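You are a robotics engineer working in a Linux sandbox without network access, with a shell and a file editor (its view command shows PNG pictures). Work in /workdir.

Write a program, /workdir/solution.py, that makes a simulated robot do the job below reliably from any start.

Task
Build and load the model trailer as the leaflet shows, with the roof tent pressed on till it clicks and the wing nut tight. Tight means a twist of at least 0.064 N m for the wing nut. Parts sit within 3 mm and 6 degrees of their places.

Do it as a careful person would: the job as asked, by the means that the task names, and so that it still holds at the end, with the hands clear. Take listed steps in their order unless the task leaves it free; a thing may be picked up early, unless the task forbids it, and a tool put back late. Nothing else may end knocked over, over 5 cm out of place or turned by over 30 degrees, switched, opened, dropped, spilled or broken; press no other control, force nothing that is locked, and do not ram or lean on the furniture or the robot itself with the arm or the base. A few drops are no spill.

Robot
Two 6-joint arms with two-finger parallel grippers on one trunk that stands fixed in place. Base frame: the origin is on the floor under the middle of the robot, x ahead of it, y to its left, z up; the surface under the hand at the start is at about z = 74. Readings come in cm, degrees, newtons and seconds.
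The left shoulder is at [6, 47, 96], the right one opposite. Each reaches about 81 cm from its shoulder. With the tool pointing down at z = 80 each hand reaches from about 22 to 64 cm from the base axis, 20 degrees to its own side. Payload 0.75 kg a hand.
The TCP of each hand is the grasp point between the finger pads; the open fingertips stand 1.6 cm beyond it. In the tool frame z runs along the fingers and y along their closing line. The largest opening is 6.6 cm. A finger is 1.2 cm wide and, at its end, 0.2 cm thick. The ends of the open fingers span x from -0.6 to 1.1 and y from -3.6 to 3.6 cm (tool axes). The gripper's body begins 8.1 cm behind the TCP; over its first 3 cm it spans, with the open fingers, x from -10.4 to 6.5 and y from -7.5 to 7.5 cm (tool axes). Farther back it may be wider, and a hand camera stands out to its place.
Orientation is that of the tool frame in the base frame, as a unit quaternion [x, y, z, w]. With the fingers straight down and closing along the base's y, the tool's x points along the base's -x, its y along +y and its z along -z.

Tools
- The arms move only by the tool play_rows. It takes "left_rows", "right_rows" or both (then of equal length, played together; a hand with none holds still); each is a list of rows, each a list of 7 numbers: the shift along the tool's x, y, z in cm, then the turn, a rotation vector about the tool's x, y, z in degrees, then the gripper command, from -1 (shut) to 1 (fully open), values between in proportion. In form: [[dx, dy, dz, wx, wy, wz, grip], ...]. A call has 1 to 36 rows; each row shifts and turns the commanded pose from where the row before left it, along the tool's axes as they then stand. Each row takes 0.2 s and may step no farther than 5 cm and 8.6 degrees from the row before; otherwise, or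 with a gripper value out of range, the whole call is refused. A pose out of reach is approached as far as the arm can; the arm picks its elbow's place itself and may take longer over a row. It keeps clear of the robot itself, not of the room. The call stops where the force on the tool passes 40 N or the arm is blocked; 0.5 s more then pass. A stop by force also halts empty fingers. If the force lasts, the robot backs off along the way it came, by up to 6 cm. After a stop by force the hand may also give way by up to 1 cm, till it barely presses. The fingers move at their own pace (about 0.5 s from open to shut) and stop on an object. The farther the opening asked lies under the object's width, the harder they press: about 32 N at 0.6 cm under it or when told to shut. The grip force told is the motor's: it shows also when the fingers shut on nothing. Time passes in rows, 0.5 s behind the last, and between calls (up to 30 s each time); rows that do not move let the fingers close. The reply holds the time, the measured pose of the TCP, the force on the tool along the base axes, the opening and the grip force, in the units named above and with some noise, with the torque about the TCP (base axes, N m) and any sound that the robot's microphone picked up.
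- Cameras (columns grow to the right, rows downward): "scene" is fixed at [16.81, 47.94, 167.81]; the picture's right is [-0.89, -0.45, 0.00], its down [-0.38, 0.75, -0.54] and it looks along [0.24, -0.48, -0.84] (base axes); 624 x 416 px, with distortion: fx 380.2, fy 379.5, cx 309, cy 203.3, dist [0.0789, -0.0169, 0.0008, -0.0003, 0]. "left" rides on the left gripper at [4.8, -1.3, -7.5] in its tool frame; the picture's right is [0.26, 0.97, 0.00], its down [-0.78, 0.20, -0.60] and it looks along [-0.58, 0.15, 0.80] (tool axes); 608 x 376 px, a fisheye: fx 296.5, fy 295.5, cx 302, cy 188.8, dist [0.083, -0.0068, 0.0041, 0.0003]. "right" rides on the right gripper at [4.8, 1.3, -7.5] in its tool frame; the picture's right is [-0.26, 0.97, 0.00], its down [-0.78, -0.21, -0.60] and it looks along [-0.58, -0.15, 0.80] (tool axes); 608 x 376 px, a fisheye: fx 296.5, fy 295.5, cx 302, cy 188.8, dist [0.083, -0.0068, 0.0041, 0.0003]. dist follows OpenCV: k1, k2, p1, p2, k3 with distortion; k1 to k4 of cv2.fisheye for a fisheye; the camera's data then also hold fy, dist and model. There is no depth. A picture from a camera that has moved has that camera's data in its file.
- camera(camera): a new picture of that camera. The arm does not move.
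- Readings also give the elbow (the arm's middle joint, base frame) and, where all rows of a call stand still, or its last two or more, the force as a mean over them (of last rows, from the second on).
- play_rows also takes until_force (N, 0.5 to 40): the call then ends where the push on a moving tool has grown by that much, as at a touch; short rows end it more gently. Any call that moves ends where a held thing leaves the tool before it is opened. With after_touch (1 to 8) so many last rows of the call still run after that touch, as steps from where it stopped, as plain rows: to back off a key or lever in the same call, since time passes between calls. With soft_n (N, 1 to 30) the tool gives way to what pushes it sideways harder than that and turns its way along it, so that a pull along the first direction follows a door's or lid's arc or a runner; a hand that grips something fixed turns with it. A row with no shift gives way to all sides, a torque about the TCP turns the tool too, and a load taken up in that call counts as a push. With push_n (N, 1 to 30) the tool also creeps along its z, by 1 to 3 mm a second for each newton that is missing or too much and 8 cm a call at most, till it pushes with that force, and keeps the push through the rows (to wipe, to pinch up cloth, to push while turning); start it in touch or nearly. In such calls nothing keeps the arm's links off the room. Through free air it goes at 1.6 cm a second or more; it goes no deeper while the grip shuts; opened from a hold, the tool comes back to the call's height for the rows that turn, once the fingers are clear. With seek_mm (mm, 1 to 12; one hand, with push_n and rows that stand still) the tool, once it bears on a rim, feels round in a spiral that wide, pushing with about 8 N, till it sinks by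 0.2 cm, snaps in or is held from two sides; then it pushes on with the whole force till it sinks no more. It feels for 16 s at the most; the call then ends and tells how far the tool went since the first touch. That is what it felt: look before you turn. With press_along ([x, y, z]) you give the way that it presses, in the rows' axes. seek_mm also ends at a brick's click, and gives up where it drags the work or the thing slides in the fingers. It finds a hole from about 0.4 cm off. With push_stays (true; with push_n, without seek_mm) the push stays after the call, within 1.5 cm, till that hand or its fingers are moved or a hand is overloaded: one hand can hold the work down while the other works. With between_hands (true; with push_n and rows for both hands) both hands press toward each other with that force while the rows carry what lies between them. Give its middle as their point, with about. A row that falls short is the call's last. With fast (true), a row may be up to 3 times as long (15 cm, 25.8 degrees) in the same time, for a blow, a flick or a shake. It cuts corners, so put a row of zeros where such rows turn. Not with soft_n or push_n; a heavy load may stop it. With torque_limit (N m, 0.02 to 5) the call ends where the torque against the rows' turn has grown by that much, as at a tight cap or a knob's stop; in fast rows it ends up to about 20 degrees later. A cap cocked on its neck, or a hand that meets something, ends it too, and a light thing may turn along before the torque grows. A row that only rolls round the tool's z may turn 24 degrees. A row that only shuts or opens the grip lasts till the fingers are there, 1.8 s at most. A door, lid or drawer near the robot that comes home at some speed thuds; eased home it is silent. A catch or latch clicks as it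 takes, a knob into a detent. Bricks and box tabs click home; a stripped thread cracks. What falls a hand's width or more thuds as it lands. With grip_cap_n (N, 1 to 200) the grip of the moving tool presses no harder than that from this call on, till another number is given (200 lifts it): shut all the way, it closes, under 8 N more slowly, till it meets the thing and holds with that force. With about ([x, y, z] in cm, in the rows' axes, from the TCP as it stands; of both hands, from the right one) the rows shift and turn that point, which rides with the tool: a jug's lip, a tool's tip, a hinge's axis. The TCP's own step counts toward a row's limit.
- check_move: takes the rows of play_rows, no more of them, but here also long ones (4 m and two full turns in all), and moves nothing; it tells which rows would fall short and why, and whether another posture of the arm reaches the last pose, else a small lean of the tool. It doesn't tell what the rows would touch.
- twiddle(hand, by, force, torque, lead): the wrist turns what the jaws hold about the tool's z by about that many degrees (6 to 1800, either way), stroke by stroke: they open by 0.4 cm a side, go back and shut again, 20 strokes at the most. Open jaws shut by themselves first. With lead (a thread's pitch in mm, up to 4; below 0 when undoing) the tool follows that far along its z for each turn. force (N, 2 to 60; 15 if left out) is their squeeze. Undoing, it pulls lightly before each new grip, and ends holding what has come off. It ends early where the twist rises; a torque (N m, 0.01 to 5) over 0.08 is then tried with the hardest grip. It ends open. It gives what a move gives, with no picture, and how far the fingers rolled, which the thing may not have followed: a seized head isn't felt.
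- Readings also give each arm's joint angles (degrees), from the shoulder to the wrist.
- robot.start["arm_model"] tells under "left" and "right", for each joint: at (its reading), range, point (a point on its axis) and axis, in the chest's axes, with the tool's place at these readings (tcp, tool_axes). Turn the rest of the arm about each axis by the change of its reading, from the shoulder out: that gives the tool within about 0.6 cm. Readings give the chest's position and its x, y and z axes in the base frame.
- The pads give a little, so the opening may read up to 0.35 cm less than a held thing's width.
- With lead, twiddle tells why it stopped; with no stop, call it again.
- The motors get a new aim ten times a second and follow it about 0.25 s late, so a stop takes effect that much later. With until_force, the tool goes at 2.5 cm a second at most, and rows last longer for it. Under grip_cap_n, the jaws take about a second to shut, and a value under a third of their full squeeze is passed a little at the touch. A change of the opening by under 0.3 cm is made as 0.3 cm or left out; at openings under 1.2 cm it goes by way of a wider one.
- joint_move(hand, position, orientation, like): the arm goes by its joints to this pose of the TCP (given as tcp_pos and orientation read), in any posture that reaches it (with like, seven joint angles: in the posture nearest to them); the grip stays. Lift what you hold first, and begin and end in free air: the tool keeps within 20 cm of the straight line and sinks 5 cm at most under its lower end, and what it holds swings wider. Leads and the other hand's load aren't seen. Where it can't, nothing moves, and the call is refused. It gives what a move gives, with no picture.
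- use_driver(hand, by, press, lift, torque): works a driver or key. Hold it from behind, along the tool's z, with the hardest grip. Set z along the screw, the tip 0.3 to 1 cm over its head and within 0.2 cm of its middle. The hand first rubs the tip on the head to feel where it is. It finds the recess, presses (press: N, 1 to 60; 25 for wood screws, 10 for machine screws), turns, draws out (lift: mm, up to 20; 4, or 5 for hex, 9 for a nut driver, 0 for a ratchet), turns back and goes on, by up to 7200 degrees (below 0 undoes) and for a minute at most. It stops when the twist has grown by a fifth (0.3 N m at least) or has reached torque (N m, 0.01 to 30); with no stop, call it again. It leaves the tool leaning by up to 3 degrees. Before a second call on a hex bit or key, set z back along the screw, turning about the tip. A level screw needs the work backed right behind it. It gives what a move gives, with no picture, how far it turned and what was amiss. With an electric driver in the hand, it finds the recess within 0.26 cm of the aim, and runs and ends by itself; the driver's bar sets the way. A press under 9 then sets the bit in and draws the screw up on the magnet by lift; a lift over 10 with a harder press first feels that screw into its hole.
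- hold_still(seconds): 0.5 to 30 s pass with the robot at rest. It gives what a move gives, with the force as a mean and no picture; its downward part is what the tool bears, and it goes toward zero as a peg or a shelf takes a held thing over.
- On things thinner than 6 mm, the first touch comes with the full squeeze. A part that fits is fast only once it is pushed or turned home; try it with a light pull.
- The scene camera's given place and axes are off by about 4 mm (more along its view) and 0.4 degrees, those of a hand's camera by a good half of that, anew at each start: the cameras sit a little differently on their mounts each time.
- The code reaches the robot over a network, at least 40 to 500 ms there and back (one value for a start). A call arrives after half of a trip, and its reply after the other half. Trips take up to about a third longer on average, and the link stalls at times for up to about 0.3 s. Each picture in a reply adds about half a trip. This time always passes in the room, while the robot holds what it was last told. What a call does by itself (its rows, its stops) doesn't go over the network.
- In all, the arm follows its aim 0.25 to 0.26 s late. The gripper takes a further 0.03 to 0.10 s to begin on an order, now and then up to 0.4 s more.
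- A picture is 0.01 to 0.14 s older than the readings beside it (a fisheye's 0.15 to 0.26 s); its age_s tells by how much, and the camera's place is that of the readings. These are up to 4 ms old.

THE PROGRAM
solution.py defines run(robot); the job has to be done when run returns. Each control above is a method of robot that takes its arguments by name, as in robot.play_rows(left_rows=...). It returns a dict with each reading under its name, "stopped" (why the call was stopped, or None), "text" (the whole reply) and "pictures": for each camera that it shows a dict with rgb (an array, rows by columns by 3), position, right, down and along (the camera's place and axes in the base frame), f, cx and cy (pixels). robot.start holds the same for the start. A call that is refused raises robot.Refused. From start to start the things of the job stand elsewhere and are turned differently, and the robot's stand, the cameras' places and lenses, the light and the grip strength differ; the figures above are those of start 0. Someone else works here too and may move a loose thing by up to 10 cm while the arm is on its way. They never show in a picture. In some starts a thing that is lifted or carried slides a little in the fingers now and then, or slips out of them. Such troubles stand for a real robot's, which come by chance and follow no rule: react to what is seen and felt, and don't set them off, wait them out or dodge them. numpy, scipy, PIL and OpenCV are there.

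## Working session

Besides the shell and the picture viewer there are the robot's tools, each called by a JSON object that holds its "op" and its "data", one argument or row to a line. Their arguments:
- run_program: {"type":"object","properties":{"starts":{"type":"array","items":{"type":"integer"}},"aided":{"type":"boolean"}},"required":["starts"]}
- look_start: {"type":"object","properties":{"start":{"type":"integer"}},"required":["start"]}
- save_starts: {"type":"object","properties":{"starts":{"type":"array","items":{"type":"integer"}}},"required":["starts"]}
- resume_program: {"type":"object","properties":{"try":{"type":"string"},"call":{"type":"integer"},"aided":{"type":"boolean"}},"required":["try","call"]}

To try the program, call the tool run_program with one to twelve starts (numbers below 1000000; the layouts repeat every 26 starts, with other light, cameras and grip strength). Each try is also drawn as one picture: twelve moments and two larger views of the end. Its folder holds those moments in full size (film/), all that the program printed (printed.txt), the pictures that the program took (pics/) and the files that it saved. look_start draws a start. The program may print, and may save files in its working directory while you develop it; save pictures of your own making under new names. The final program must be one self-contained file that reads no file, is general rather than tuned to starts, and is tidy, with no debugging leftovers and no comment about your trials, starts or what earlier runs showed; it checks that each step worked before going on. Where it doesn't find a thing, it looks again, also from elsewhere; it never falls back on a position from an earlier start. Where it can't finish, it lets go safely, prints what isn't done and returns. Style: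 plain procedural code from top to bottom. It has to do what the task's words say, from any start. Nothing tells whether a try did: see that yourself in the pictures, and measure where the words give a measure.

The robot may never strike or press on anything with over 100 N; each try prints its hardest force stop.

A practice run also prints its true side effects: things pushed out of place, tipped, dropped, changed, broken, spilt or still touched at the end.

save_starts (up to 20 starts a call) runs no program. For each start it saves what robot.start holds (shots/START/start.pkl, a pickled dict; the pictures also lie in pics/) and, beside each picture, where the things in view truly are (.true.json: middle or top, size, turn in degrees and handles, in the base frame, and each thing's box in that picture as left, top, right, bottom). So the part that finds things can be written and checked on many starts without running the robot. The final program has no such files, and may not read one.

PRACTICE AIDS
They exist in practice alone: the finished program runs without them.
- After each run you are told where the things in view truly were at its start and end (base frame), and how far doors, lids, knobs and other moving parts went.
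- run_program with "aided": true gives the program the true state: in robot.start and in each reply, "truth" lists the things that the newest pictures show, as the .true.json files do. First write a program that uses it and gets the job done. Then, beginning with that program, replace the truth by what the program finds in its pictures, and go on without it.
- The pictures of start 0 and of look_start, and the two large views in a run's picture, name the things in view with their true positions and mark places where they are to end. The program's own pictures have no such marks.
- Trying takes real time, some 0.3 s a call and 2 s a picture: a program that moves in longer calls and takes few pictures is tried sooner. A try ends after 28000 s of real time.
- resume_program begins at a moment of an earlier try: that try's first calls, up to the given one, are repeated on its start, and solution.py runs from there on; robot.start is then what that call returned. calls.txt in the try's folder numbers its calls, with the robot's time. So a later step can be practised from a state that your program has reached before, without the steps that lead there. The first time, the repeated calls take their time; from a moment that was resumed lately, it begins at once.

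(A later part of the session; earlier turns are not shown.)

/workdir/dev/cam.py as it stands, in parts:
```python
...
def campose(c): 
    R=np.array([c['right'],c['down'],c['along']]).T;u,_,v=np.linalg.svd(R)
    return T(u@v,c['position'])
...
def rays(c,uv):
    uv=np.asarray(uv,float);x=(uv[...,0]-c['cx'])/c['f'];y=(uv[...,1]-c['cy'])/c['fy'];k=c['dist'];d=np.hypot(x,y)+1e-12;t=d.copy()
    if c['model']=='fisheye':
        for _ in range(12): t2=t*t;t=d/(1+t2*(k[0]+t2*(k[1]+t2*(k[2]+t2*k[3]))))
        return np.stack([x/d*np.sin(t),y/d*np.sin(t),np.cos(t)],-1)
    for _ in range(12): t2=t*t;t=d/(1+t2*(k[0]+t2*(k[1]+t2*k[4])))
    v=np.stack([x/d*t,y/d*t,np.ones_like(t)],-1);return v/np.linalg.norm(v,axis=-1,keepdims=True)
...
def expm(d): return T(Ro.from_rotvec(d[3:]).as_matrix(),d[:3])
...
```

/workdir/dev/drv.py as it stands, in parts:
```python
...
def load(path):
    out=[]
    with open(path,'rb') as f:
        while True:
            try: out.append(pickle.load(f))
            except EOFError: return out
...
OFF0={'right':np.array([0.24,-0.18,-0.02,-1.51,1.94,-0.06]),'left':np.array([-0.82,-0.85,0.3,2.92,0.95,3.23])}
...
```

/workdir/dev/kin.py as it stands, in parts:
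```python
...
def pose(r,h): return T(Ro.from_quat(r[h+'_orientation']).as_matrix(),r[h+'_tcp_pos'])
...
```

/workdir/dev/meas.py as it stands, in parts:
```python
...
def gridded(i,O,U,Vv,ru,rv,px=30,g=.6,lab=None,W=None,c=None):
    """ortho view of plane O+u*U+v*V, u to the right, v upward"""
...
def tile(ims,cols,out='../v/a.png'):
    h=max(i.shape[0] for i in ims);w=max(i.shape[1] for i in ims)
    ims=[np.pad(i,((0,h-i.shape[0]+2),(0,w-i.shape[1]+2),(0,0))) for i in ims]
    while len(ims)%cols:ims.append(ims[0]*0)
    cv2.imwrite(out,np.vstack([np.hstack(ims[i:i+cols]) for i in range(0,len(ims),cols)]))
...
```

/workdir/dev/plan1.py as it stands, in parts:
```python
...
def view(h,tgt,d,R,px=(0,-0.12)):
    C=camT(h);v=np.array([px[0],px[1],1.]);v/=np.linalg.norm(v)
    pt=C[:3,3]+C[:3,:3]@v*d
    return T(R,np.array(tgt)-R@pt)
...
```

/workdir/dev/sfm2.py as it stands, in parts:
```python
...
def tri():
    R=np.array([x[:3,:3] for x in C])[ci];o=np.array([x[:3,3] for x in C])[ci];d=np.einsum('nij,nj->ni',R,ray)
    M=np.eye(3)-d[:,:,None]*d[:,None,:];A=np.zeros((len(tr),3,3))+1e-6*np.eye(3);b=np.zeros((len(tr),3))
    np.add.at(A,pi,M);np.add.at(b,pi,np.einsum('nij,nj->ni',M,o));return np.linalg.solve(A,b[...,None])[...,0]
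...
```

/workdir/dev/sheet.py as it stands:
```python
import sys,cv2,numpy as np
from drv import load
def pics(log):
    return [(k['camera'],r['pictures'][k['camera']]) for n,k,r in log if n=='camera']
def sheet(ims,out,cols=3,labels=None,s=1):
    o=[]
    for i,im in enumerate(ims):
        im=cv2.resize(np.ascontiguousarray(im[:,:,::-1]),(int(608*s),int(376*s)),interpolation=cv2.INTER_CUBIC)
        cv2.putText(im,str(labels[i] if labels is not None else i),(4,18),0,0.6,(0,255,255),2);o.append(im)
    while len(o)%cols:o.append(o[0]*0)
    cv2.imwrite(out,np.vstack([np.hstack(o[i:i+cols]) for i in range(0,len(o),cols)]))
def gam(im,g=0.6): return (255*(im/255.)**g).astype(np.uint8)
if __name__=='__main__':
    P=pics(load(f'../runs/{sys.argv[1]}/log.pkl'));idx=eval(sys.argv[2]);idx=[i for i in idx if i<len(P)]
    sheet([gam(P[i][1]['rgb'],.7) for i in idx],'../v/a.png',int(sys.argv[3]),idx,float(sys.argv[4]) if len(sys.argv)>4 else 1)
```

```bash
cd /workdir/dev; grep -v -E "^(left|chest|right_elbow|right_orient|time)" ../runs/006_start0/printed.txt | head -70 | cut -c1-170; python3 -c "
from drv import *
for i,(n,k,r) in enumerate(load('../runs/006_start0/log.pkl')):
    ex=[l for l in r['text'].split('\n') if not l.startswith(('left_','right_','chest','time','taken','left joints','right joints'))]
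    if ex and i<90: print(i,ex,r.get('right_joint angles'),r.get('left_joint angles'))
" | head -8
```

```text
right [41.5, -20.5, 90] [ 0.05 -0.14  0.5 ] [ 0.4 -0.3 -0.1] [0.7, 1.2, 3.4] 0.0 None
right [41.5, -20.5, 82.4] [0.11 0.03 0.48] [ 0.6 -0.3  0.2] [0.3, 1.0, 2.4] 0.0 None
right [45.5, -20.5, 82.4] [-0.68  0.56  0.19] [0.1 0.4 0.5] [-9.6, -3.9, 1.4] 0.0 None
right_tcp_pos: [45.06, -19.54, 82.45]
right_wrist_force: [-9.6, -3.9, 1.4]
right_torque: [0.05, -0.03, 0.03]
right_gripper_width: 0.0
right_grip_force: 24.2
right_joint angles: [34.4, 33.4, 0.0, 87.5, 2.0, 57.7, 34.0]
right joints allow a turn about the tool's z of: [140.0, -210.0]
right [41, -20.5, 83] [ 0.03  0.17 -0.65] [-0.3  0.8  0. ] [5.7, 4.3, -2.0] 0.0 None
right [41, -20.5, 92] [-0.25 -0.1  -1.01] [-0.6  1.  -0.2] [0.2, 1.5, -3.2] 0.0 None
0 0.1 [-0.16  0.03  0.16] [ 0.3 -0.2  0.2] [ 0.09 -0.35  0.31  0.09 -0.21 -0.21] [-5.3, -4.7, 0.0]
0 0.2 [-0.15  0.14  0.15] [ 0.3 -0.2  0.2] [ 0.17 -0.19  0.14  0.09 -0.21 -0.13] [-5.4, -4.8, 0.3]
0 0.3 [-0.12  0.06  0.14] [ 0.3 -0.2 -0. ] [ 0.16 -0.23  0.27  0.08 -0.31 -0.05] [-6.1, -5.6, -1.2]
0 0.5 [-0.14  0.05  0.12] [ 0.3 -0.2 -0. ] [ 0.12 -0.3   0.34  0.08 -0.31  0.01] [-6.3, -5.2, -0.9]
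0 0.7 [-0.15  0.06  0.23] [ 0.3 -0.3 -0. ] [ 0.09 -0.38  0.22  0.08 -0.21  0.08] [-6.5, -5.1, -0.2]
0 0.5 [0.05 0.07 0.23] [ 0.3 -0.3 -0. ] [-0.08 -0.   -0.26  0.08 -0.01 -0.09] [-2.0, -1.8, 0.4]
0 0.3 [0.25 0.03 0.11] [ 0.3 -0.2 -0.1] [-0.24  0.27 -0.53  0.08  0.09 -0.25] [2.8, 1.5, 1.0]
0 0.1 [ 0.2   0.04 -0.09] [ 0.   0.1 -0. ] [-0.21  0.55 -0.59  0.09  0.09 -0.21] [3.6, 3.4, 0.5]
0 0 [ 0.21  0.03 -0.18] [-0.1  0.2 -0.1] [-0.19  0.68 -0.62  0.09  0.18 -0.09] [5.0, 4.5, 0.9]
0 -0.2 [ 0.15 -0.04 -0.51] [-0.3  0.4 -0.1] [-0.16  0.95 -0.48  0.09  0.08 -0.16] [6.1, 5.1, -0.3]
0 -0.5 [ 0.06 -0.01 -0.84] [-0.5  0.7 -0. ] [-0.12  1.35 -0.47  0.1   0.06 -0.11] [7.0, 7.0, -0.8]
0 0 [-0.35  0.05 -0.66] [-0.4  0.4 -0. ] [ 0.31  0.58  0.38  0.09 -0.32  0.31] [-1.4, -1.2, -2.5]
1 0.1 [-0.25 -0.04 -0.58] [-0.3  0.4 -0. ] [ 0.12  0.44  0.51  0.09 -0.31  0.12] [-2.2, -1.8, -1.4]
1 0.2 [-0.14 -0.02 -0.29] [-0.2  0.3 -0. ] [ 0.04  0.3   0.25  0.1  -0.21  0.03] [-3.8, -3.4, -1.9]
1 0.3 [-0.09 -0.05 -0.23] [-0.1  0.2 -0. ] [-0.04  0.16  0.29  0.1  -0.21 -0.05] [-3.7, -3.9, -1.3]
1 0.5 [ 0.02 -0.09  0.05] [ 0.2 -0.  -0.1] [-0.1  -0.12  0.17  0.11 -0.2  -0.12] [-4.5, -5.5, -1.2]
1 0.7 [ 0.04 -0.12  0.18] [ 0.3 -0.2 -0.1] [-0.17 -0.3   0.35  0.11 -0.3  -0.19] [-5.5, -6.4, -0.4]
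1 0.5 [0.06 0.1  0.2 ] [ 0.3 -0.2 -0.1] [-0.   -0.02 -0.33  0.11 -0.   -0.02] [-1.4, -1.8, 0.2]
1 0.3 [0.03 0.26 0.13] [ 0.3 -0.2 -0. ] [ 0.16  0.26 -0.71  0.1   0.19  0.05] [2.3, 3.1, 1.4]
1 0.1 [ 0.03  0.32 -0.03] [ 0.2 -0.  -0. ] [ 0.22  0.54 -0.79  0.09  0.19  0.12] [2.5, 3.2, 0.5]
1 0 [-0.07  0.26 -0.23] [-0.1  0.2 -0. ] [ 0.21  0.68 -0.62  0.09  0.18  0.21] [4.2, 4.2, 0.5]
1 -0.2 [-0.11  0.19 -0.54] [-0.3  0.4 -0. ] [ 0.27  0.96 -0.49  0.08  0.17  0.18] [5.6, 5.5, -0.2]
1 -0.5 [-0.07  0.19 -0.8 ] [-0.5  0.5 -0. ] [ 0.22  1.37 -0.69  0.07  0.15  0.14] [7.2, 7.0, -1.0]
1 0 [-0.12 -0.23 -0.74] [-0.5  0.5 -0.1] [-0.19  0.68  0.48  0.09 -0.22 -0.19] [-0.9, -1.4, -2.4]
2 0.1 [-0.12 -0.18 -0.74] [-0.5  0.5 -0.1] [-0.09  0.74  0.37  0.09 -0.27 -0.1 ] [-1.1, -1.5, -3.0]
2 0.2 [-0.14 -0.16 -0.78] [-0.5  0.5 -0.1] [-0.09  0.71  0.36  0.09 -0.33 -0.1 ] [-1.7, -1.5, -3.6]
2 0.3 [-0.1  -0.14 -0.78] [-0.5  0.5 -0.1] [-0.09  0.77  0.36  0.09 -0.29 -0.11] [-0.8, -0.9, -3.6]
2 0.5 [-0.09 -0.11 -0.77] [-0.5  0.5 -0.1] [-0.09  0.89  0.15  0.1  -0.2  -0.12] [-0.2, 0.0, -4.0]
2 0.7 [-0.09 -0.1  -0.88] [-0.6  0.7 -0. ] [-0.09  1.01  0.15  0.1  -0.22 -0.12] [-0.9, -0.4, -4.0]
2 0.5 [-0.08 -0.09 -0.65] [-0.5  0.7 -0. ] [-0.09  0.89 -0.05  0.1   0.1  -0.12] [1.0, 0.8, -1.6]
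2 0.3 [ 0.01 -0.02 -0.43] [-0.3  0.4 -0. ] [-0.09  0.77 -0.34  0.09  0.11 -0.11] [3.0, 2.2, -0.7]
2 0.1 [ 0.09  0.06 -0.22] [-0.2  0.2 -0.1] [-0.09  0.64 -0.53  0.09  0.13 -0.1 ] [2.0, 2.4, 0.2]
2 0 [ 0.12  0.1  -0.12] [-0.1  0.1 -0.1] [-0.09  0.58 -0.52  0.09  0.18 -0.09] [2.8, 2.5, 1.2]
2 -0.2 [0.14 0.14 0.08] [ 0.2 -0.  -0.1] [ 0.01  0.45 -0.71  0.09  0.3  -0.09] [1.5, 1.6, 1.6]
2 -0.5 [0.19 0.17 0.24] [ 0.4 -0.3 -0.1] [ 0.01  0.26 -0.78  0.08  0.16 -0.07] [3.2, 2.2, 2.7]
2 0 [ 0.09  0.11 -0.27] [ 0.  -0.  -0.1] [ 0.01  0.58 -0.32  0.09 -0.32 -0.09] [1.7, 0.8, -1.2]
right [36, -5, 100] [-0.13  0.03  0.12] [-0.  -0.1  0.2] [-5.0, -6.3, -2.2] 6.6 None
right [36, -5, 100] [-0.02  0.14 -0.74] [-0.5  0.3 -0.3] [1.2, 2.9, -1.9] 6.6 None
right [36, -5, 100] [-0.03  0.17 -0.58] [ -0.7   1.5 -40.1] [-0.5, -0.5, -0.5] 0.0 None
right [33.5, -16.8, 85] [-7.4   4.77 -0.32] [ -0.8   1.2 -39.7] [3.8, 5.1, -2.3] 2.6 None
right [33.5, -16.8, 78.6] [-7.44  4.9   0.64] [  0.6   1.1 -39.5] [1.3, 1.9, 2.8] 2.6 None
right_tcp_pos: [26.1, -11.52, 79.03]
right_wrist_force: [-0.6, -0.5, 1.5]
right_mean force: [-0.15, -0.01, 1.81]
right_torque: [0.06, 0.02, -0.05]
right_gripper_width: 0.0
right_grip_force: 25.1
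right_joint angles: [60.4, 26.6, 0.0, 108.3, 0.3, 42.8, -168.9]
right joints allow a turn about the tool's z of: [340.0, 0.0]
right [33.5, -16.8, 81] [-7.81  4.3  -0.53] [ -1.3   1.2 -39.6] [0.5, 1.1, -4.6] 0.0 None
right [33.5, -16.8, 90] [-7.53  4.46 -0.59] [ -1.4   1.1 -40. ] [0.7, 0.1, -3.9] 0.0 None
right [36, -5, 98] [-9.34 -6.69 -7.19] [   0.2    3.6 -124.4] [-2.0, -3.1, 0.7] 0.0 None
right [33.5, -16.8, 85] [-13.86  12.59  -4.13] [   0.4    2.6 -107.8] [-0.1, -5.9, 1.7] 0.0 None
right [33.5, -16.8, 78.5] [-13.88  12.67   2.38] [   0.6    2.6 -107.6] [-1.8, -3.9, 2.1] 0.0 None
right [33.5, -16.8, 92] [-13.76  12.18   1.16] [  -0.5    1.7 -107.5] [0.4, 1.3, -3.4] 2.6 None
right [43, -32.3, 92] [-41.1   23.57   1.88] [   0.5    1.8 -107.2] [-1.5, 6.7, -0.3] 2.6 None
right [43, -32.3, 83.8] [-41.25  23.94   2.61] [   1.4    2.9 -107.1] [-0.4, 0.3, 2.3] 2.6 None
right [43, -32.3, 86] [-41.14  23.26   1.54] [   0.4    1.3 -107.5] [-0.5, 1.8, -3.9] 0.0 None
63 ['right hand out of reach, approached as far as the arm can: row 19 (row 19: joint 6 at its end (1 is at the shoulder); short by 0.2 cm and 9.0 degrees)'] [54.5, 34.4, 0.0, 52.2, 1.3, 92.2, -175.2] [35.2, 4.0, 0.0, 101.0, 55.3, 53.2, -100.4]
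```

```bash
cd /workdir/dev; python3 sheet.py 006_start0 "range(8)" 3 1.05
```

```text
(no output)
```

View /workdir/v/a.png

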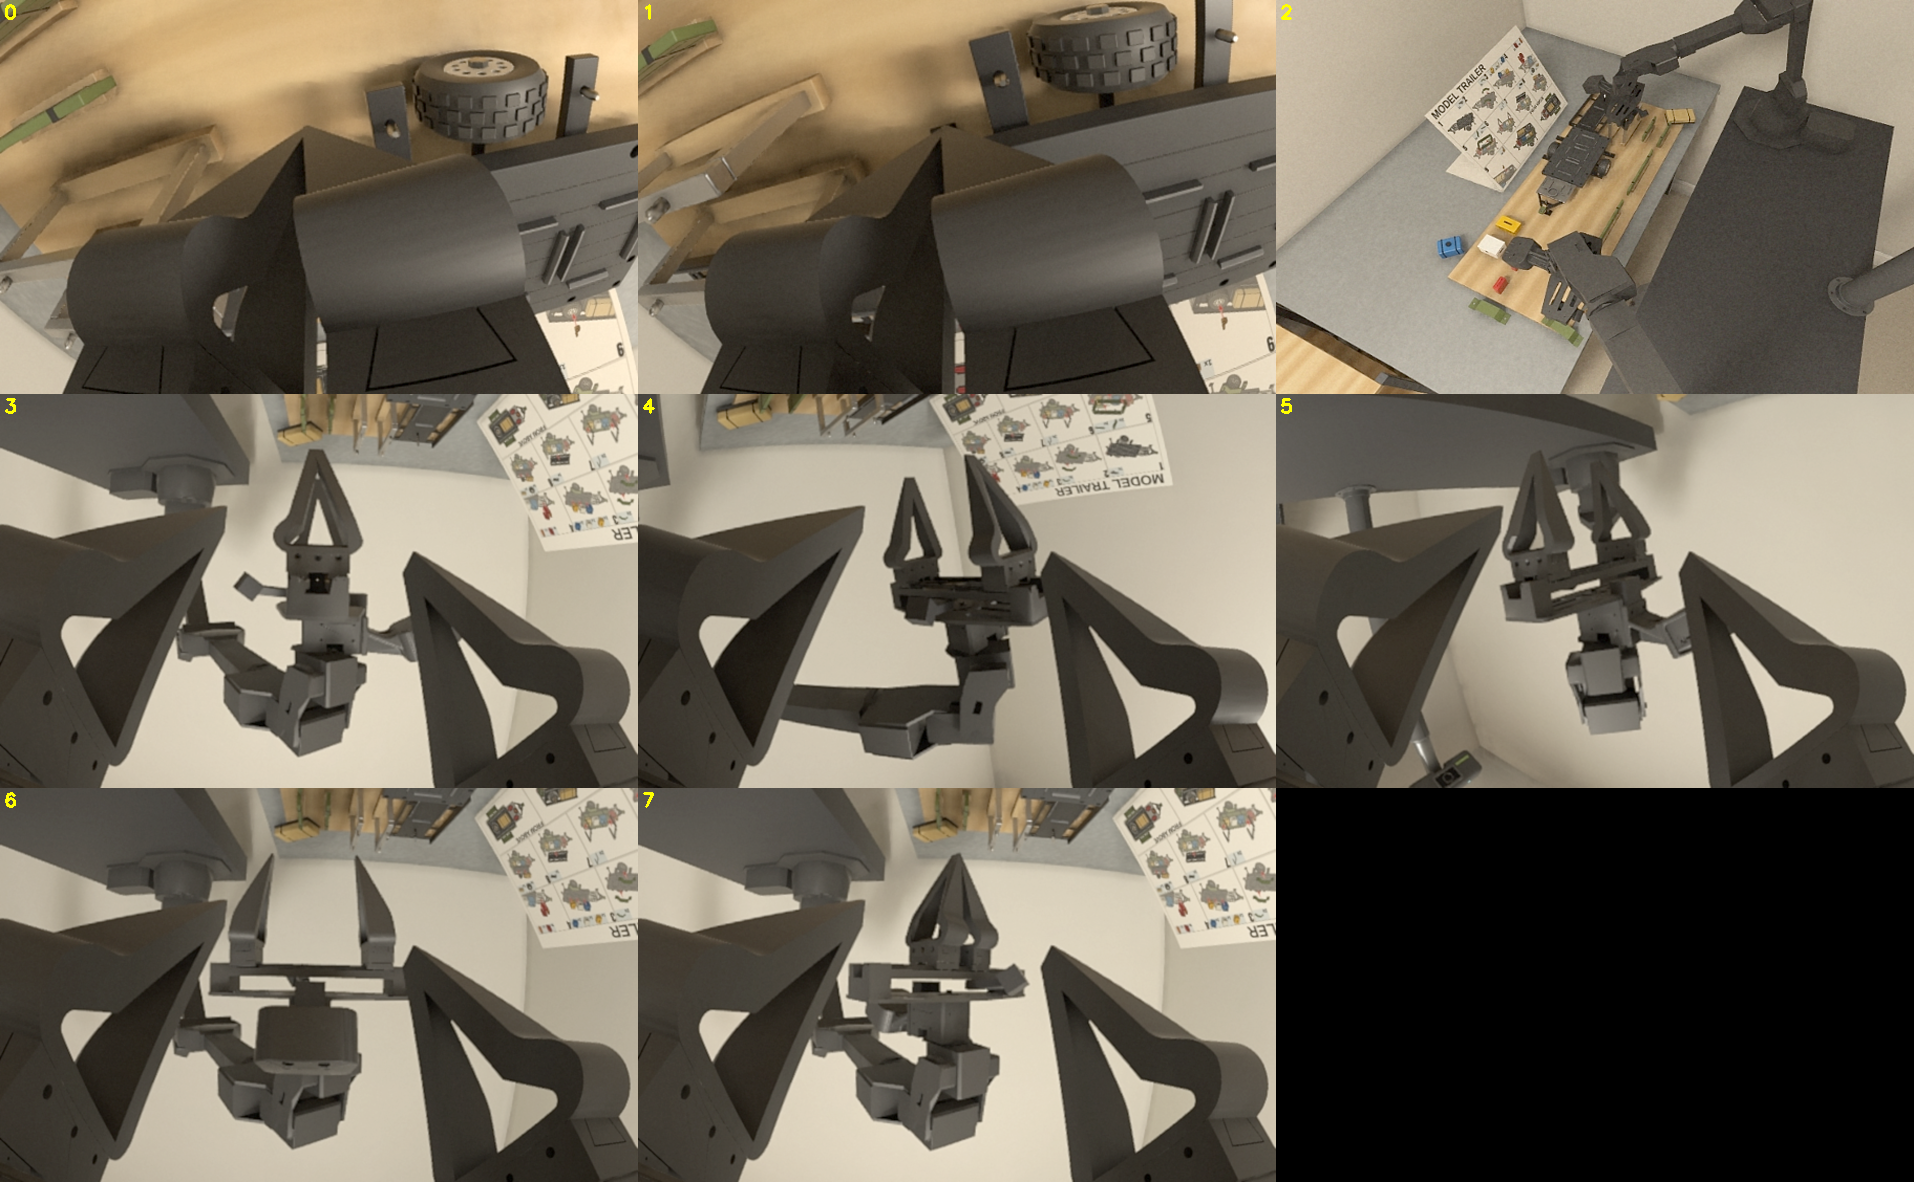

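```bash
cd /workdir/dev; cat >> meas.py <<'E'
MOUNT0={'right':np.r_[0.11,0.12,0.16,np.radians([-0.2,0.06,0.02])],'left':np.r_[-0.04,0.03,-0.44,np.radians([-0.07,0.2,0.11])]}
def views0(run):
    out=[];last=None
    for n,k,r in load(f'../runs/{run}/log.pkl'):
        if n=='camera':
            h=k['camera'];c=r['pictures'][h];v=dict(h=h,c=c,r=last)
            v['tool']={a:fk(a,ik(a,pose(last,a))+OFF0[a]) for a in SH}
            v['W']=campose(c) if h=='scene' else v['tool'][h]@inv(pose(last,h))@campose(c)@expm(MOUNT0[h]);out.append(v)
        elif 'time' in r:last=r
    return out
E
python3 -c "
from meas import *
U=views0('006_start0')
def g(i,a,b,off,ru,rv):
    v=U[i];M=v['tool']['right'];return gridded(i,tf(M,off),M[:3,:3]@a,M[:3,:3]@b,ru,rv,32,.55,W=v['W'],c=v['c'])
tile([g(3,[1,0,0],[0,0,1],[0,3.5,0],(-15,10),(-22,3)),g(6,[0,1,0],[0,0,1],[0,0,0],(-12,12),(-22,3))],2)
import cv2
a=cv2.imread('../v/a.png')
b=[cv2.resize((255*(U[i]['c']['rgb'][:,:,::-1]/255.)**.5).astype(np.uint8),None,fx=1.29,fy=1.29,interpolation=cv2.INTER_CUBIC) for i in (8,12,14,16)]
b=np.vstack([np.hstack(b[:2]),np.hstack(b[2:])]);w=min(a.shape[1],b.shape[1]);cv2.imwrite('../v/a.png',np.vstack([a[:,:w],b[:,:w]]));print([(U[i]['h'],U[i]['r']['right_gripper_width']) for i in range(8,18)],b.shape)
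"
```

```text
[('right', 0.0), ('left', 0.0), ('right', 1.29), ('left', 1.29), ('right', 3.3), ('left', 3.3), ('right', 4.9), ('left', 4.9), ('right', 6.6), ('left', 6.6)] (970, 1568, 3)
```

View /workdir/v/a.png

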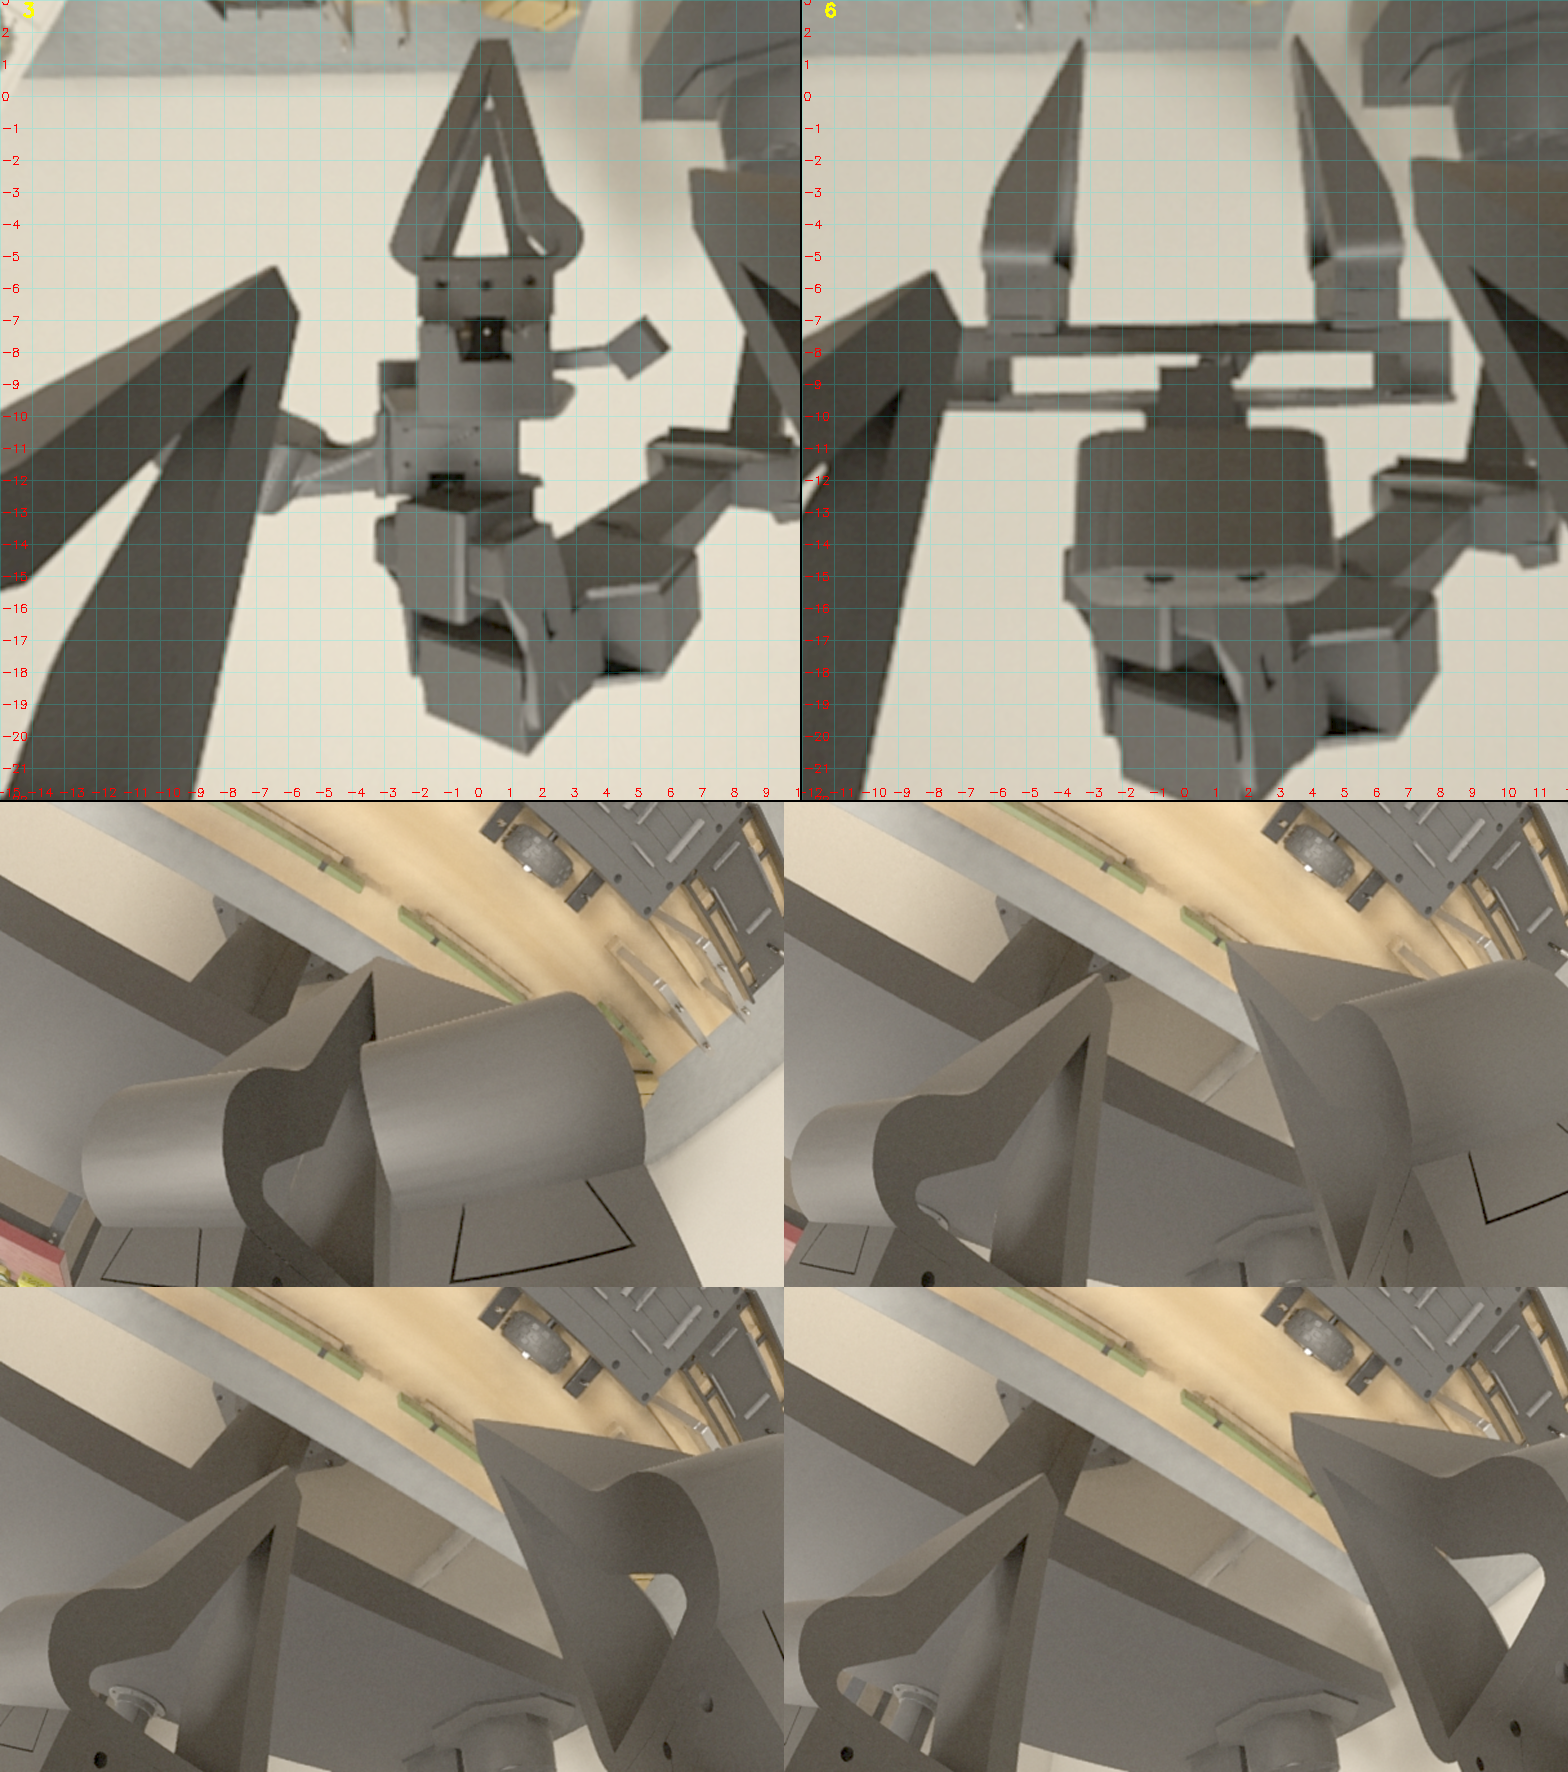

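```bash
mkdir -p /workdir/src; cd /workdir/src; cat > 10_geometry.py <<'E'
import cv2
import numpy as np
from scipy.ndimage import gaussian_filter1d
from scipy.spatial import ConvexHull
from scipy.spatial.transform import Rotation

# ---------------------------------------------------------------------------------------------
# Frames and cameras. Lengths are in cm, angles in degrees, frames are 4 x 4 matrices.
# ---------------------------------------------------------------------------------------------


def frame(position=(0, 0, 0), rotation=None):
    m = np.eye(4)
    m[:3, 3] = position
    if rotation is not None:
        m[:3, :3] = rotation
    return m


def turn(axis, angle):
    """The frame turned about the x (0), y (1) or z (2) axis."""
    c, s = np.cos(np.radians(angle)), np.sin(np.radians(angle))
    i, j = (axis + 1) % 3, (axis + 2) % 3
    m = np.eye(4)
    m[i, i], m[i, j], m[j, i], m[j, j] = c, -s, s, c
    return m


def flat(x, y, z, yaw=0.0):
    return frame((x, y, z)) @ turn(2, yaw)


def raised(m, height):
    return frame((0, 0, height)) @ m


def inverse(m):
    return frame(-m[:3, :3].T @ m[:3, 3], m[:3, :3].T)


def carry(m, points):
    return np.asarray(points, float) @ m[:3, :3].T + m[:3, 3]


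def from_twist(d):
    return frame(d[:3], Rotation.from_rotvec(np.radians(d[3:])).as_matrix())


def to_twist(m):
    return np.r_[m[:3, 3], np.degrees(Rotation.from_matrix(m[:3, :3]).as_rotvec())]


def gap(a, b):
    """Distance and angle between two frames."""
    d = to_twist(inverse(a) @ b)
    return np.linalg.norm(d[:3]), np.linalg.norm(d[3:])


def blend(a, b, share):
    return a @ from_twist(share * to_twist(inverse(a) @ b))


def yaw_of(m):
    return np.degrees(np.arctan2(m[1, 0] - m[0, 1], m[0, 0] + m[1, 1]))


def tilt_of(m):
    return np.degrees(np.arccos(np.clip(m[2, 2], -1, 1)))


def unit(v):
    v = np.asarray(v, float)
    return v / (np.linalg.norm(v, axis=-1, keepdims=True) + 1e-12)


def skew(v):
    return np.cross(np.eye(3), v)


def adjoint(m):
    """Turns a small twist given in the frame m into the same motion in m's parent frame."""
    r = m[:3, :3]
    return np.block([[r, np.radians(skew(m[:3, 3]) @ r)], [np.zeros((3, 3)), r]])


def spread(*sigmas):
    return np.diag(np.square(np.array(sigmas, float)))


def to_pixels(lens, p):
    """Pixels of points given in the camera's frame."""
    k = lens["dist"]
    if lens["model"] == "fisheye":
        r = np.hypot(p[..., 0], p[..., 1]) + 1e-9
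        t = np.arctan2(r, p[..., 2])
        s = t * (1 + t**2 * (k[0] + t**2 * (k[1] + t**2 * (k[2] + t**2 * k[3])))) / r
        x, y = p[..., 0] * s, p[..., 1] * s
    else:
        depth = np.maximum(p[..., 2], 1e-3)
        a, b = np.clip(p[..., 0] / depth, -1.3, 1.3), np.clip(p[..., 1] / depth, -1.3, 1.3)
        r2 = a * a + b * b
        s = 1 + r2 * (k[0] + r2 * (k[1] + r2 * k[4]))
        x = a * s + 2 * k[2] * a * b + k[3] * (r2 + 2 * a * a)
        y = b * s + 2 * k[3] * a * b + k[2] * (r2 + 2 * b * b)
    return np.stack([lens["f"] * x + lens["cx"], lens["fy"] * y + lens["cy"]], -1)


def to_rays(lens, pixels):
    """Unit directions, in the camera's frame, of pixels."""
    pixels = np.asarray(pixels, float)
    x, y = (pixels[..., 0] - lens["cx"]) / lens["f"], (pixels[..., 1] - lens["cy"]) / lens["fy"]
    fisheye = lens["model"] == "fisheye"
    k = lens["dist"][:4] if fisheye else (*lens["dist"][:2], lens["dist"][4], 0)
    d = np.hypot(x, y) + 1e-9
    t = d
    for _ in range(12):
        t = d / (1 + t**2 * (k[0] + t**2 * (k[1] + t**2 * (k[2] + t**2 * k[3]))))
    t = t if fisheye else np.arctan(t)
    return np.stack([x / d * np.sin(t), y / d * np.sin(t), np.cos(t)], -1)


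E
cat > 20_shapes.py <<'E'
# ---------------------------------------------------------------------------------------------
# Shapes: each is a set of convex solids and painted outlines, with points along its edges.
# ---------------------------------------------------------------------------------------------


def block(x0, x1, y0, y1, z0, z1, r=0.0):
    """Corners of a box whose edges are rounded by r."""
    low, high = np.minimum([x0, y0, z0], [x1, y1, z1]) + r, np.maximum([x0, y0, z0], [x1, y1, z1]) - r
    signs = np.array([(i, j, k) for i in (-1, 1) for j in (-1, 1) for k in (-1, 1)])
    bulge = unit([(1, 0, 0), (0, 1, 0), (0, 0, 1), (1, 1, 0), (1, 0, 1), (0, 1, 1)]) if r else np.zeros((1, 3))
    return np.concatenate([np.where(s > 0, high, low) + r * s * bulge for s in signs])


def slab(half_x, half_y, z0, z1, r=0.0):
    return block(-half_x, half_x, -half_y, half_y, z0, z1, r)


def ring(x, y, z, radius, n=16):
    a = np.arange(n) * 2 * np.pi / n
    return np.c_[x + radius * np.cos(a), y + radius * np.sin(a), np.full(n, z)]


def lathe(x, y, profile, n=16):
    """A solid of revolution from (radius, height) pairs."""
    return np.concatenate([ring(x, y, z, radius, n) for radius, z in profile])


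def peg(x, y, z, length, radius=0.25):
    return lathe(x, y, [(radius, z), (radius, z + 0.65 * length), (0.3 * radius, z + length)], 10)


def strut(a, b, width, z0, z1):
    side = unit([a[1] - b[1], b[0] - a[0]]) * width / 2
    return np.array([(*(np.array(p) + s * side), z) for p in (a, b) for s in (-1, 1) for z in (z0, z1)])


def circle_mark(x, y, z, radius, n=12):
    points = ring(x, y, z, radius / np.cos(np.pi / n) ** 0.67, n)
    return np.vstack([points, points[:1]]), (0, 0, 1)


def strap_marks(x, width, half_y, z0, z1):
    """Both borders of a strap that runs up one side of a body, over its top and down again."""
    marks = []
    for at in (x - width / 2, x + width / 2):
        marks.append((np.array([(at, -half_y, z1), (at, half_y, z1)]), (0, 0, 1)))
        marks += [(np.array([(at, s * half_y, z0), (at, s * half_y, z1)]), (0, s, 0)) for s in (-1, 1)]
    return marks


def make_shape(solids, marks=(), screens=(), spacing=0.3):
    """Screens are solids that hide what lies behind them but whose own edges aren't followed."""
    planes, edges, base = [], [], 0
    for index, points in enumerate([*solids, *screens]):
        hull = ConvexHull(points)
        planes.append(np.unique(hull.equations.round(5), axis=0))
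        if index >= len(solids):
            continue
        for i, (corners, others) in enumerate(zip(hull.simplices, hull.neighbors)):
            for k, j in enumerate(others):
                n1, n2 = hull.equations[i, :3], hull.equations[j, :3]
                if j > i and n1 @ n2 < 0.9998:
                    edges.append((*(base + np.delete(corners, k)), *n1, *n2, n1 @ n2 < 0.62))
        base += len(points)
    for points, normal in marks:
        edges += [(base + i, base + i + 1, *normal, *normal, True) for i in range(len(points) - 1)]
        base += len(points)
    corners = np.concatenate([*solids, *(points for points, _ in marks)])
    edges = np.array(edges, float)
    ends = edges[:, :2].astype(int)
    lengths = np.linalg.norm(corners[ends[:, 1]] - corners[ends[:, 0]], axis=1)
    counts = np.maximum(1, np.round(lengths / spacing)).astype(int)
    which = np.repeat(np.arange(len(edges)), counts)
    share = np.concatenate([(np.arange(n) + 0.5) / n for n in counts])[:, None]
    a, b = corners[ends[which, 0]], corners[ends[which, 1]]
    bodies = [*solids, *screens]
    return {"points": a + share * (b - a), "steps": (b - a) / counts[which, None], "sharp": edges[which, 8] > 0,
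            "normals": edges[which, 2:8].reshape(-1, 2, 3), "planes": planes, "solids": bodies,
            "bounds": np.array([(p.min(0), p.max(0)) for p in bodies]), "ends": ends[which], "share": share}


E
cat > 30_vision.py <<'E'
# ---------------------------------------------------------------------------------------------
# Fitting a shape to the edges in a picture.
# ---------------------------------------------------------------------------------------------


def make_view(picture, camera):
    """A picture with its gradients; camera is where it was taken from."""
    tone = np.sqrt((picture["rgb"].astype(np.float32) + 4) / 259)
    tone = cv2.GaussianBlur(tone, (0, 0), 0.6)
    gx, gy = cv2.Scharr(tone, -1, 1, 0) / 32, cv2.Scharr(tone, -1, 0, 1) / 32
    noise = float(np.percentile(np.sqrt((gx * gx + gy * gy).sum(2)), 30))
    return {"lens": picture, "camera": camera, "gx": gx, "gy": gy, "floor": max(0.005, 2.2 * noise), "hand": []}


def in_picture(view, pixels, border=3):
    rows, columns = view["gx"].shape[:2]
    return ((pixels > border) & (pixels < np.array([columns, rows]) - 1 - border)).all(-1)


def hidden(points, eye, blockers):
    """Which points can't be seen from eye. Blockers are (shape, pose, margin)."""
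    out = np.zeros(len(points), bool)
    for shape, pose, margin in blockers:
        back = inverse(pose)
        start, end = carry(back, eye), carry(back, points)
        way = end - start
        way[np.abs(way) < 1e-9] = 1e-9
        for (low, high), planes in zip(shape["bounds"], shape["planes"]):
            a, b = (low - abs(margin) - start) / way, (high + abs(margin) - start) / way
            enter, leave = np.minimum(a, b).max(1), np.maximum(a, b).min(1)
            near = np.flatnonzero(~out & (enter < leave) & (enter < 1) & (leave > 0))
            if len(near):
                rate = way[near] @ planes[:, :3].T
                rate[np.abs(rate) < 1e-9] = 1e-9
                t = (margin - planes[:, 3] - planes[:, :3] @ start) / rate
                enter, leave = np.where(rate < 0, t, 0).max(1), np.where(rate > 0, t, 1).min(1)
                out[near[enter < leave]] = True
    return out


def visible_edges(view, shape, pose, others=(), border=3):
    """Indices of the shape's edge points that show in the view."""
    eye = carry(inverse(pose), view["camera"][:3, 3])
    facing = np.einsum("nij,nj->ni", shape["normals"], unit(eye - shape["points"]))
    shown = np.where(shape["sharp"], facing.max(1) > 0.05, facing[:, 0] * facing[:, 1] < 0)
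    local = carry(inverse(view["camera"]) @ pose, shape["points"])
    index = np.flatnonzero(shown & (local[:, 2] > 0.5) & in_picture(view, to_pixels(view["lens"], local), border))
    blockers = [(shape, pose, -0.02), *view["hand"], *others]
    return index[~hidden(carry(pose, shape["points"][index]), view["camera"][:3, 3], blockers)]


def project_edges(view, shape, pose, index):
    """Pixels, edge normals and weights of edge points, and how the pixels move with the pose."""
    seen = inverse(view["camera"]) @ pose
    points = shape["points"][index]
    local = carry(seen, points)
    pixels = to_pixels(view["lens"], local)
    slide = np.stack([to_pixels(view["lens"], local + 1e-3 * seen[:3, k]) - pixels for k in range(3)], -1) / 1e-3
    along = np.einsum("nij,nj->ni", slide, shape["steps"][index])
    weights = np.minimum(1, np.linalg.norm(along, axis=1) / 4)
    motion = np.concatenate([slide, np.radians(np.cross(points[:, None], slide))], 2)
    return pixels, unit(along[:, ::-1] * [-1, 1]), weights, motion


def edge_peaks(view, pixels, normals, reach):
    """Offsets along each normal at which the picture has a like-running edge, and their clearness."""
    offsets = np.arange(-reach, reach + 0.1, 0.5)
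    tangents = normals[:, ::-1] * [1, -1]
    gx = gy = 0
    for side in (-1.2, 0, 1.2):
        at = (pixels + side * tangents)[:, None] + offsets[:, None] * normals[:, None]
        at = at.astype(np.float32)
        gx = gx + cv2.remap(view["gx"], at, None, cv2.INTER_CUBIC) / 3
        gy = gy + cv2.remap(view["gy"], at, None, cv2.INTER_CUBIC) / 3
    nx, ny = normals[:, 0, None, None], normals[:, 1, None, None]
    across, along = np.linalg.norm(gx * nx + gy * ny, axis=2), np.linalg.norm(gx * ny - gy * nx, axis=2)
    before, here, after = across[:, :-2], across[:, 1:-1], across[:, 2:]
    clear = np.clip((here - 0.6 * view["floor"]) / (2 * view["floor"]), 0, 1)
    clear *= (here >= before) & (here > after) & (along[:, 1:-1] < 0.5 * here)
    shift = 0.25 * (before - after) / np.minimum(before - 2 * here + after, -1e-9)
    return offsets[1:-1] + np.clip(shift, -0.25, 0.25), clear


def pull_to_peaks(places, clear, at, width):
    """For each edge point, the nearby peak that it is drawn to and how surely it belongs there."""
    pull = clear * np.exp(-0.5 * ((places - at[:, None]) / width) ** 2)
    total = pull.sum(1)
    return (pull * places).sum(1) / (total + 1e-9), total / (total + 0.15)


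def best_guess(score, count, rounds):
    """Searches the unit normal space for the highest score(samples, round)."""
    random = np.random.default_rng(0)
    samples = random.normal(size=(count, 6)) * np.linspace(0, 1.3, count)[:, None] ** 0.5
    for step in range(rounds):
        order = np.argsort(-score(samples, step))
        elite = samples[order[:count // 25]]
        fresh = elite[np.arange(count - len(elite)) % len(elite)]
        fresh = fresh + random.multivariate_normal(np.zeros(6), 0.2 * np.cov(elite.T) + 1e-5 * np.eye(6), len(fresh))
        samples = np.vstack([elite, fresh])
    return samples[0]


def edge_maps(view):
    """For each of eight edge directions, every pixel's distance from such an edge."""
    if "maps" not in view:
        pick = (view["gx"] ** 2 + view["gy"] ** 2).argmax(2)[..., None]
        gx, gy = (np.take_along_axis(view[key], pick, 2)[..., 0] for key in ("gx", "gy"))
        scale = 100 / view["floor"]
        edges = cv2.Canny((gx * scale).astype(np.int16), (gy * scale).astype(np.int16), 70, 130, L2gradient=True) > 0
        angle = np.arctan2(gy, gx)
        view["maps"] = np.array([cv2.distanceTransform(
            (~(edges & (np.abs(np.cos(angle - k * np.pi / 8)) > 0.95))).astype(np.uint8), cv2.DIST_L2, 3)
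            for k in range(8)])
    return view["maps"]


def search_pose(view, shape, pose, doubt, others=()):
    """The pose within doubt (a covariance in the shape's frame) that best meets the picture's edges."""
    index = visible_edges(view, shape, pose, others)
    if len(index) < 10:
        return pose
    index = index[np.random.default_rng(0).permutation(len(index))[:350]]
    pixels, normals, weights, motion = project_edges(view, shape, pose, index)
    root = np.linalg.cholesky(doubt + 1e-10 * np.eye(6))
    motion = (motion @ root).reshape(-1, 6).astype(np.float32)
    maps = edge_maps(view)
    channel = np.round(np.arctan2(normals[:, 1], normals[:, 0]) * 8 / np.pi).astype(int) % 8
    widths = np.geomspace(np.clip(np.sqrt((motion**2).sum(1).mean()) / 3, 1.5, 5), 1.0, 7)

    def score(samples, step):
        at = pixels.astype(np.float32) + (samples.astype(np.float32) @ motion.T).reshape(len(samples), -1, 2)
        at = np.clip((at + 0.5).astype(np.int32), 0, [maps.shape[2] - 1, maps.shape[1] - 1])
        near = 1 / (1 + (maps[channel, at[..., 1], at[..., 0]] / widths[step]) ** 2)
        return near @ weights / weights.sum() - 0.004 * (samples**2).sum(1)

    return pose @ from_twist(root @ best_guess(score, 1500, len(widths)))


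def refine_pose(view, shape, pose, guess, doubt, others=()):
    """Settles the pose on the nearest edges. Gives it with the share and number of edge points that
    found an edge, and the information (inverse covariance) that the picture holds about it."""
    prior = np.linalg.inv(doubt + 1e-10 * np.eye(6))
    fit = {"pose": pose, "match": 0.0, "count": 0.0, "info": np.zeros((6, 6)), "slope": np.zeros(6)}
    for widths in ((2.0, 1.6, 1.3, 1.0), (1.0, 0.8, 0.7, 0.7, 0.7)):
        index = visible_edges(view, shape, pose, others)
        if len(index) < 6:
            break
        pixels, normals, weights, motion = project_edges(view, shape, pose, index)
        rows = np.einsum("ni,nij->nj", normals, motion)
        places, clear = edge_peaks(view, pixels, normals, 6)
        strayed, move = to_twist(inverse(guess) @ pose), np.zeros(6)
        for width in widths:
            target, sure = pull_to_peaks(places, clear, rows @ move, width)
            weighted = rows.T * (weights * sure / (1.6 * width) ** 2)
            move = np.linalg.solve(weighted @ rows + prior, weighted @ target - prior @ strayed)
        pose = pose @ from_twist(move)
        hit = ((np.abs(places - (rows @ move)[:, None]) < 1.0) * np.minimum(1, 3 * clear)).max(1)
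        fit = {"pose": pose, "match": hit @ weights / weights.sum(), "count": hit @ weights,
               "info": weighted @ rows, "slope": weighted @ (target - rows @ move)}
    return fit


def fit_pose(view, shape, guess, doubt, others=()):
    """The best of a fit from the guess itself and one from a search around it."""
    fits = [refine_pose(view, shape, pose, guess, doubt, others)
            for pose in (guess, search_pose(view, shape, guess, doubt, others))]
    prior = np.linalg.inv(doubt + 1e-10 * np.eye(6))
    for fit in fits:
        strayed = to_twist(inverse(guess) @ fit["pose"])
        fit["strayed"] = float(np.sqrt(strayed @ prior @ strayed))
        fit["doubt"] = np.linalg.inv(fit["info"] + prior)
    return max(fits, key=lambda fit: fit["match"] - 0.003 * fit["strayed"] ** 2)


E
cd ../dev; python3 -c "
from meas import *
U=views0('006_start0')
o={8:(0,801),12:(784,801),14:(0,1286),16:(784,1286)}
def t(s,*obs):
    A=np.zeros((3,3));b=np.zeros(3)
    for i,x,y in obs:
        v=U[i];C=inv(v['tool']['right'])@v['W'];u=(np.array([x,y])-o[i]+.5)/1.29-.5
        d=C[:3,:3]@rays(v['c'],u);M=np.eye(3)-np.outer(d,d);A+=M;b+=M@(C[:3,3]-[0,s*v['r']['right_gripper_width']/2,0])
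    print(np.linalg.solve(A,b))
t(1,(8,375,956),(12,1226,941),(14,475,1419),(16,1291,1412));t(1,(12,1231,972),(14,478,1450),(16,1293,1445))
t(-1,(12,1097,972),(14,287,1466),(16,1043,1473));t(-1,(12,1112,1003),(14,302,1495),(16,1058,1502))
t(-1,(12,1091,1033),(14,275,1525),(16,1030,1533));t(1,(12,1247,998),(14,499,1472),(16,1322,1466));t(1,(12,1349,1278),(14,614,1751),(16,1449,1742))
t(-1,(8,304,1068),(12,965,1098),(14,143,1590),(16,897,1600));t(1,(8,361,1050),(12,1335,1008),(14,640,1474),(16,1505,1458));t(1,(8,392,1193),(12,1411,1167),(14,717,1621))
t(1,(8,464,1206),(12,1469,1153),(14,763,1611));t(1,(8,451,1282),(12,1487,1222))
"
```

```text
[0.99 0.01 1.28]
[-0.03  0.01  1.56]
[ 0.8  -0.12  1.7 ]
[-0.06  0.03  1.44]
[ 0.24 -0.15 -0.31]
[ 0.35  0.14 -0.42]
[-1.74  0.75 -5.64]
[ 2.1  -0.38 -4.18]
[ 2.76  0.56 -4.87]
[ 2.2   0.7  -6.04]
[ 2.1   1.2  -6.07]
[ 2.13  1.05 -6.61]
```

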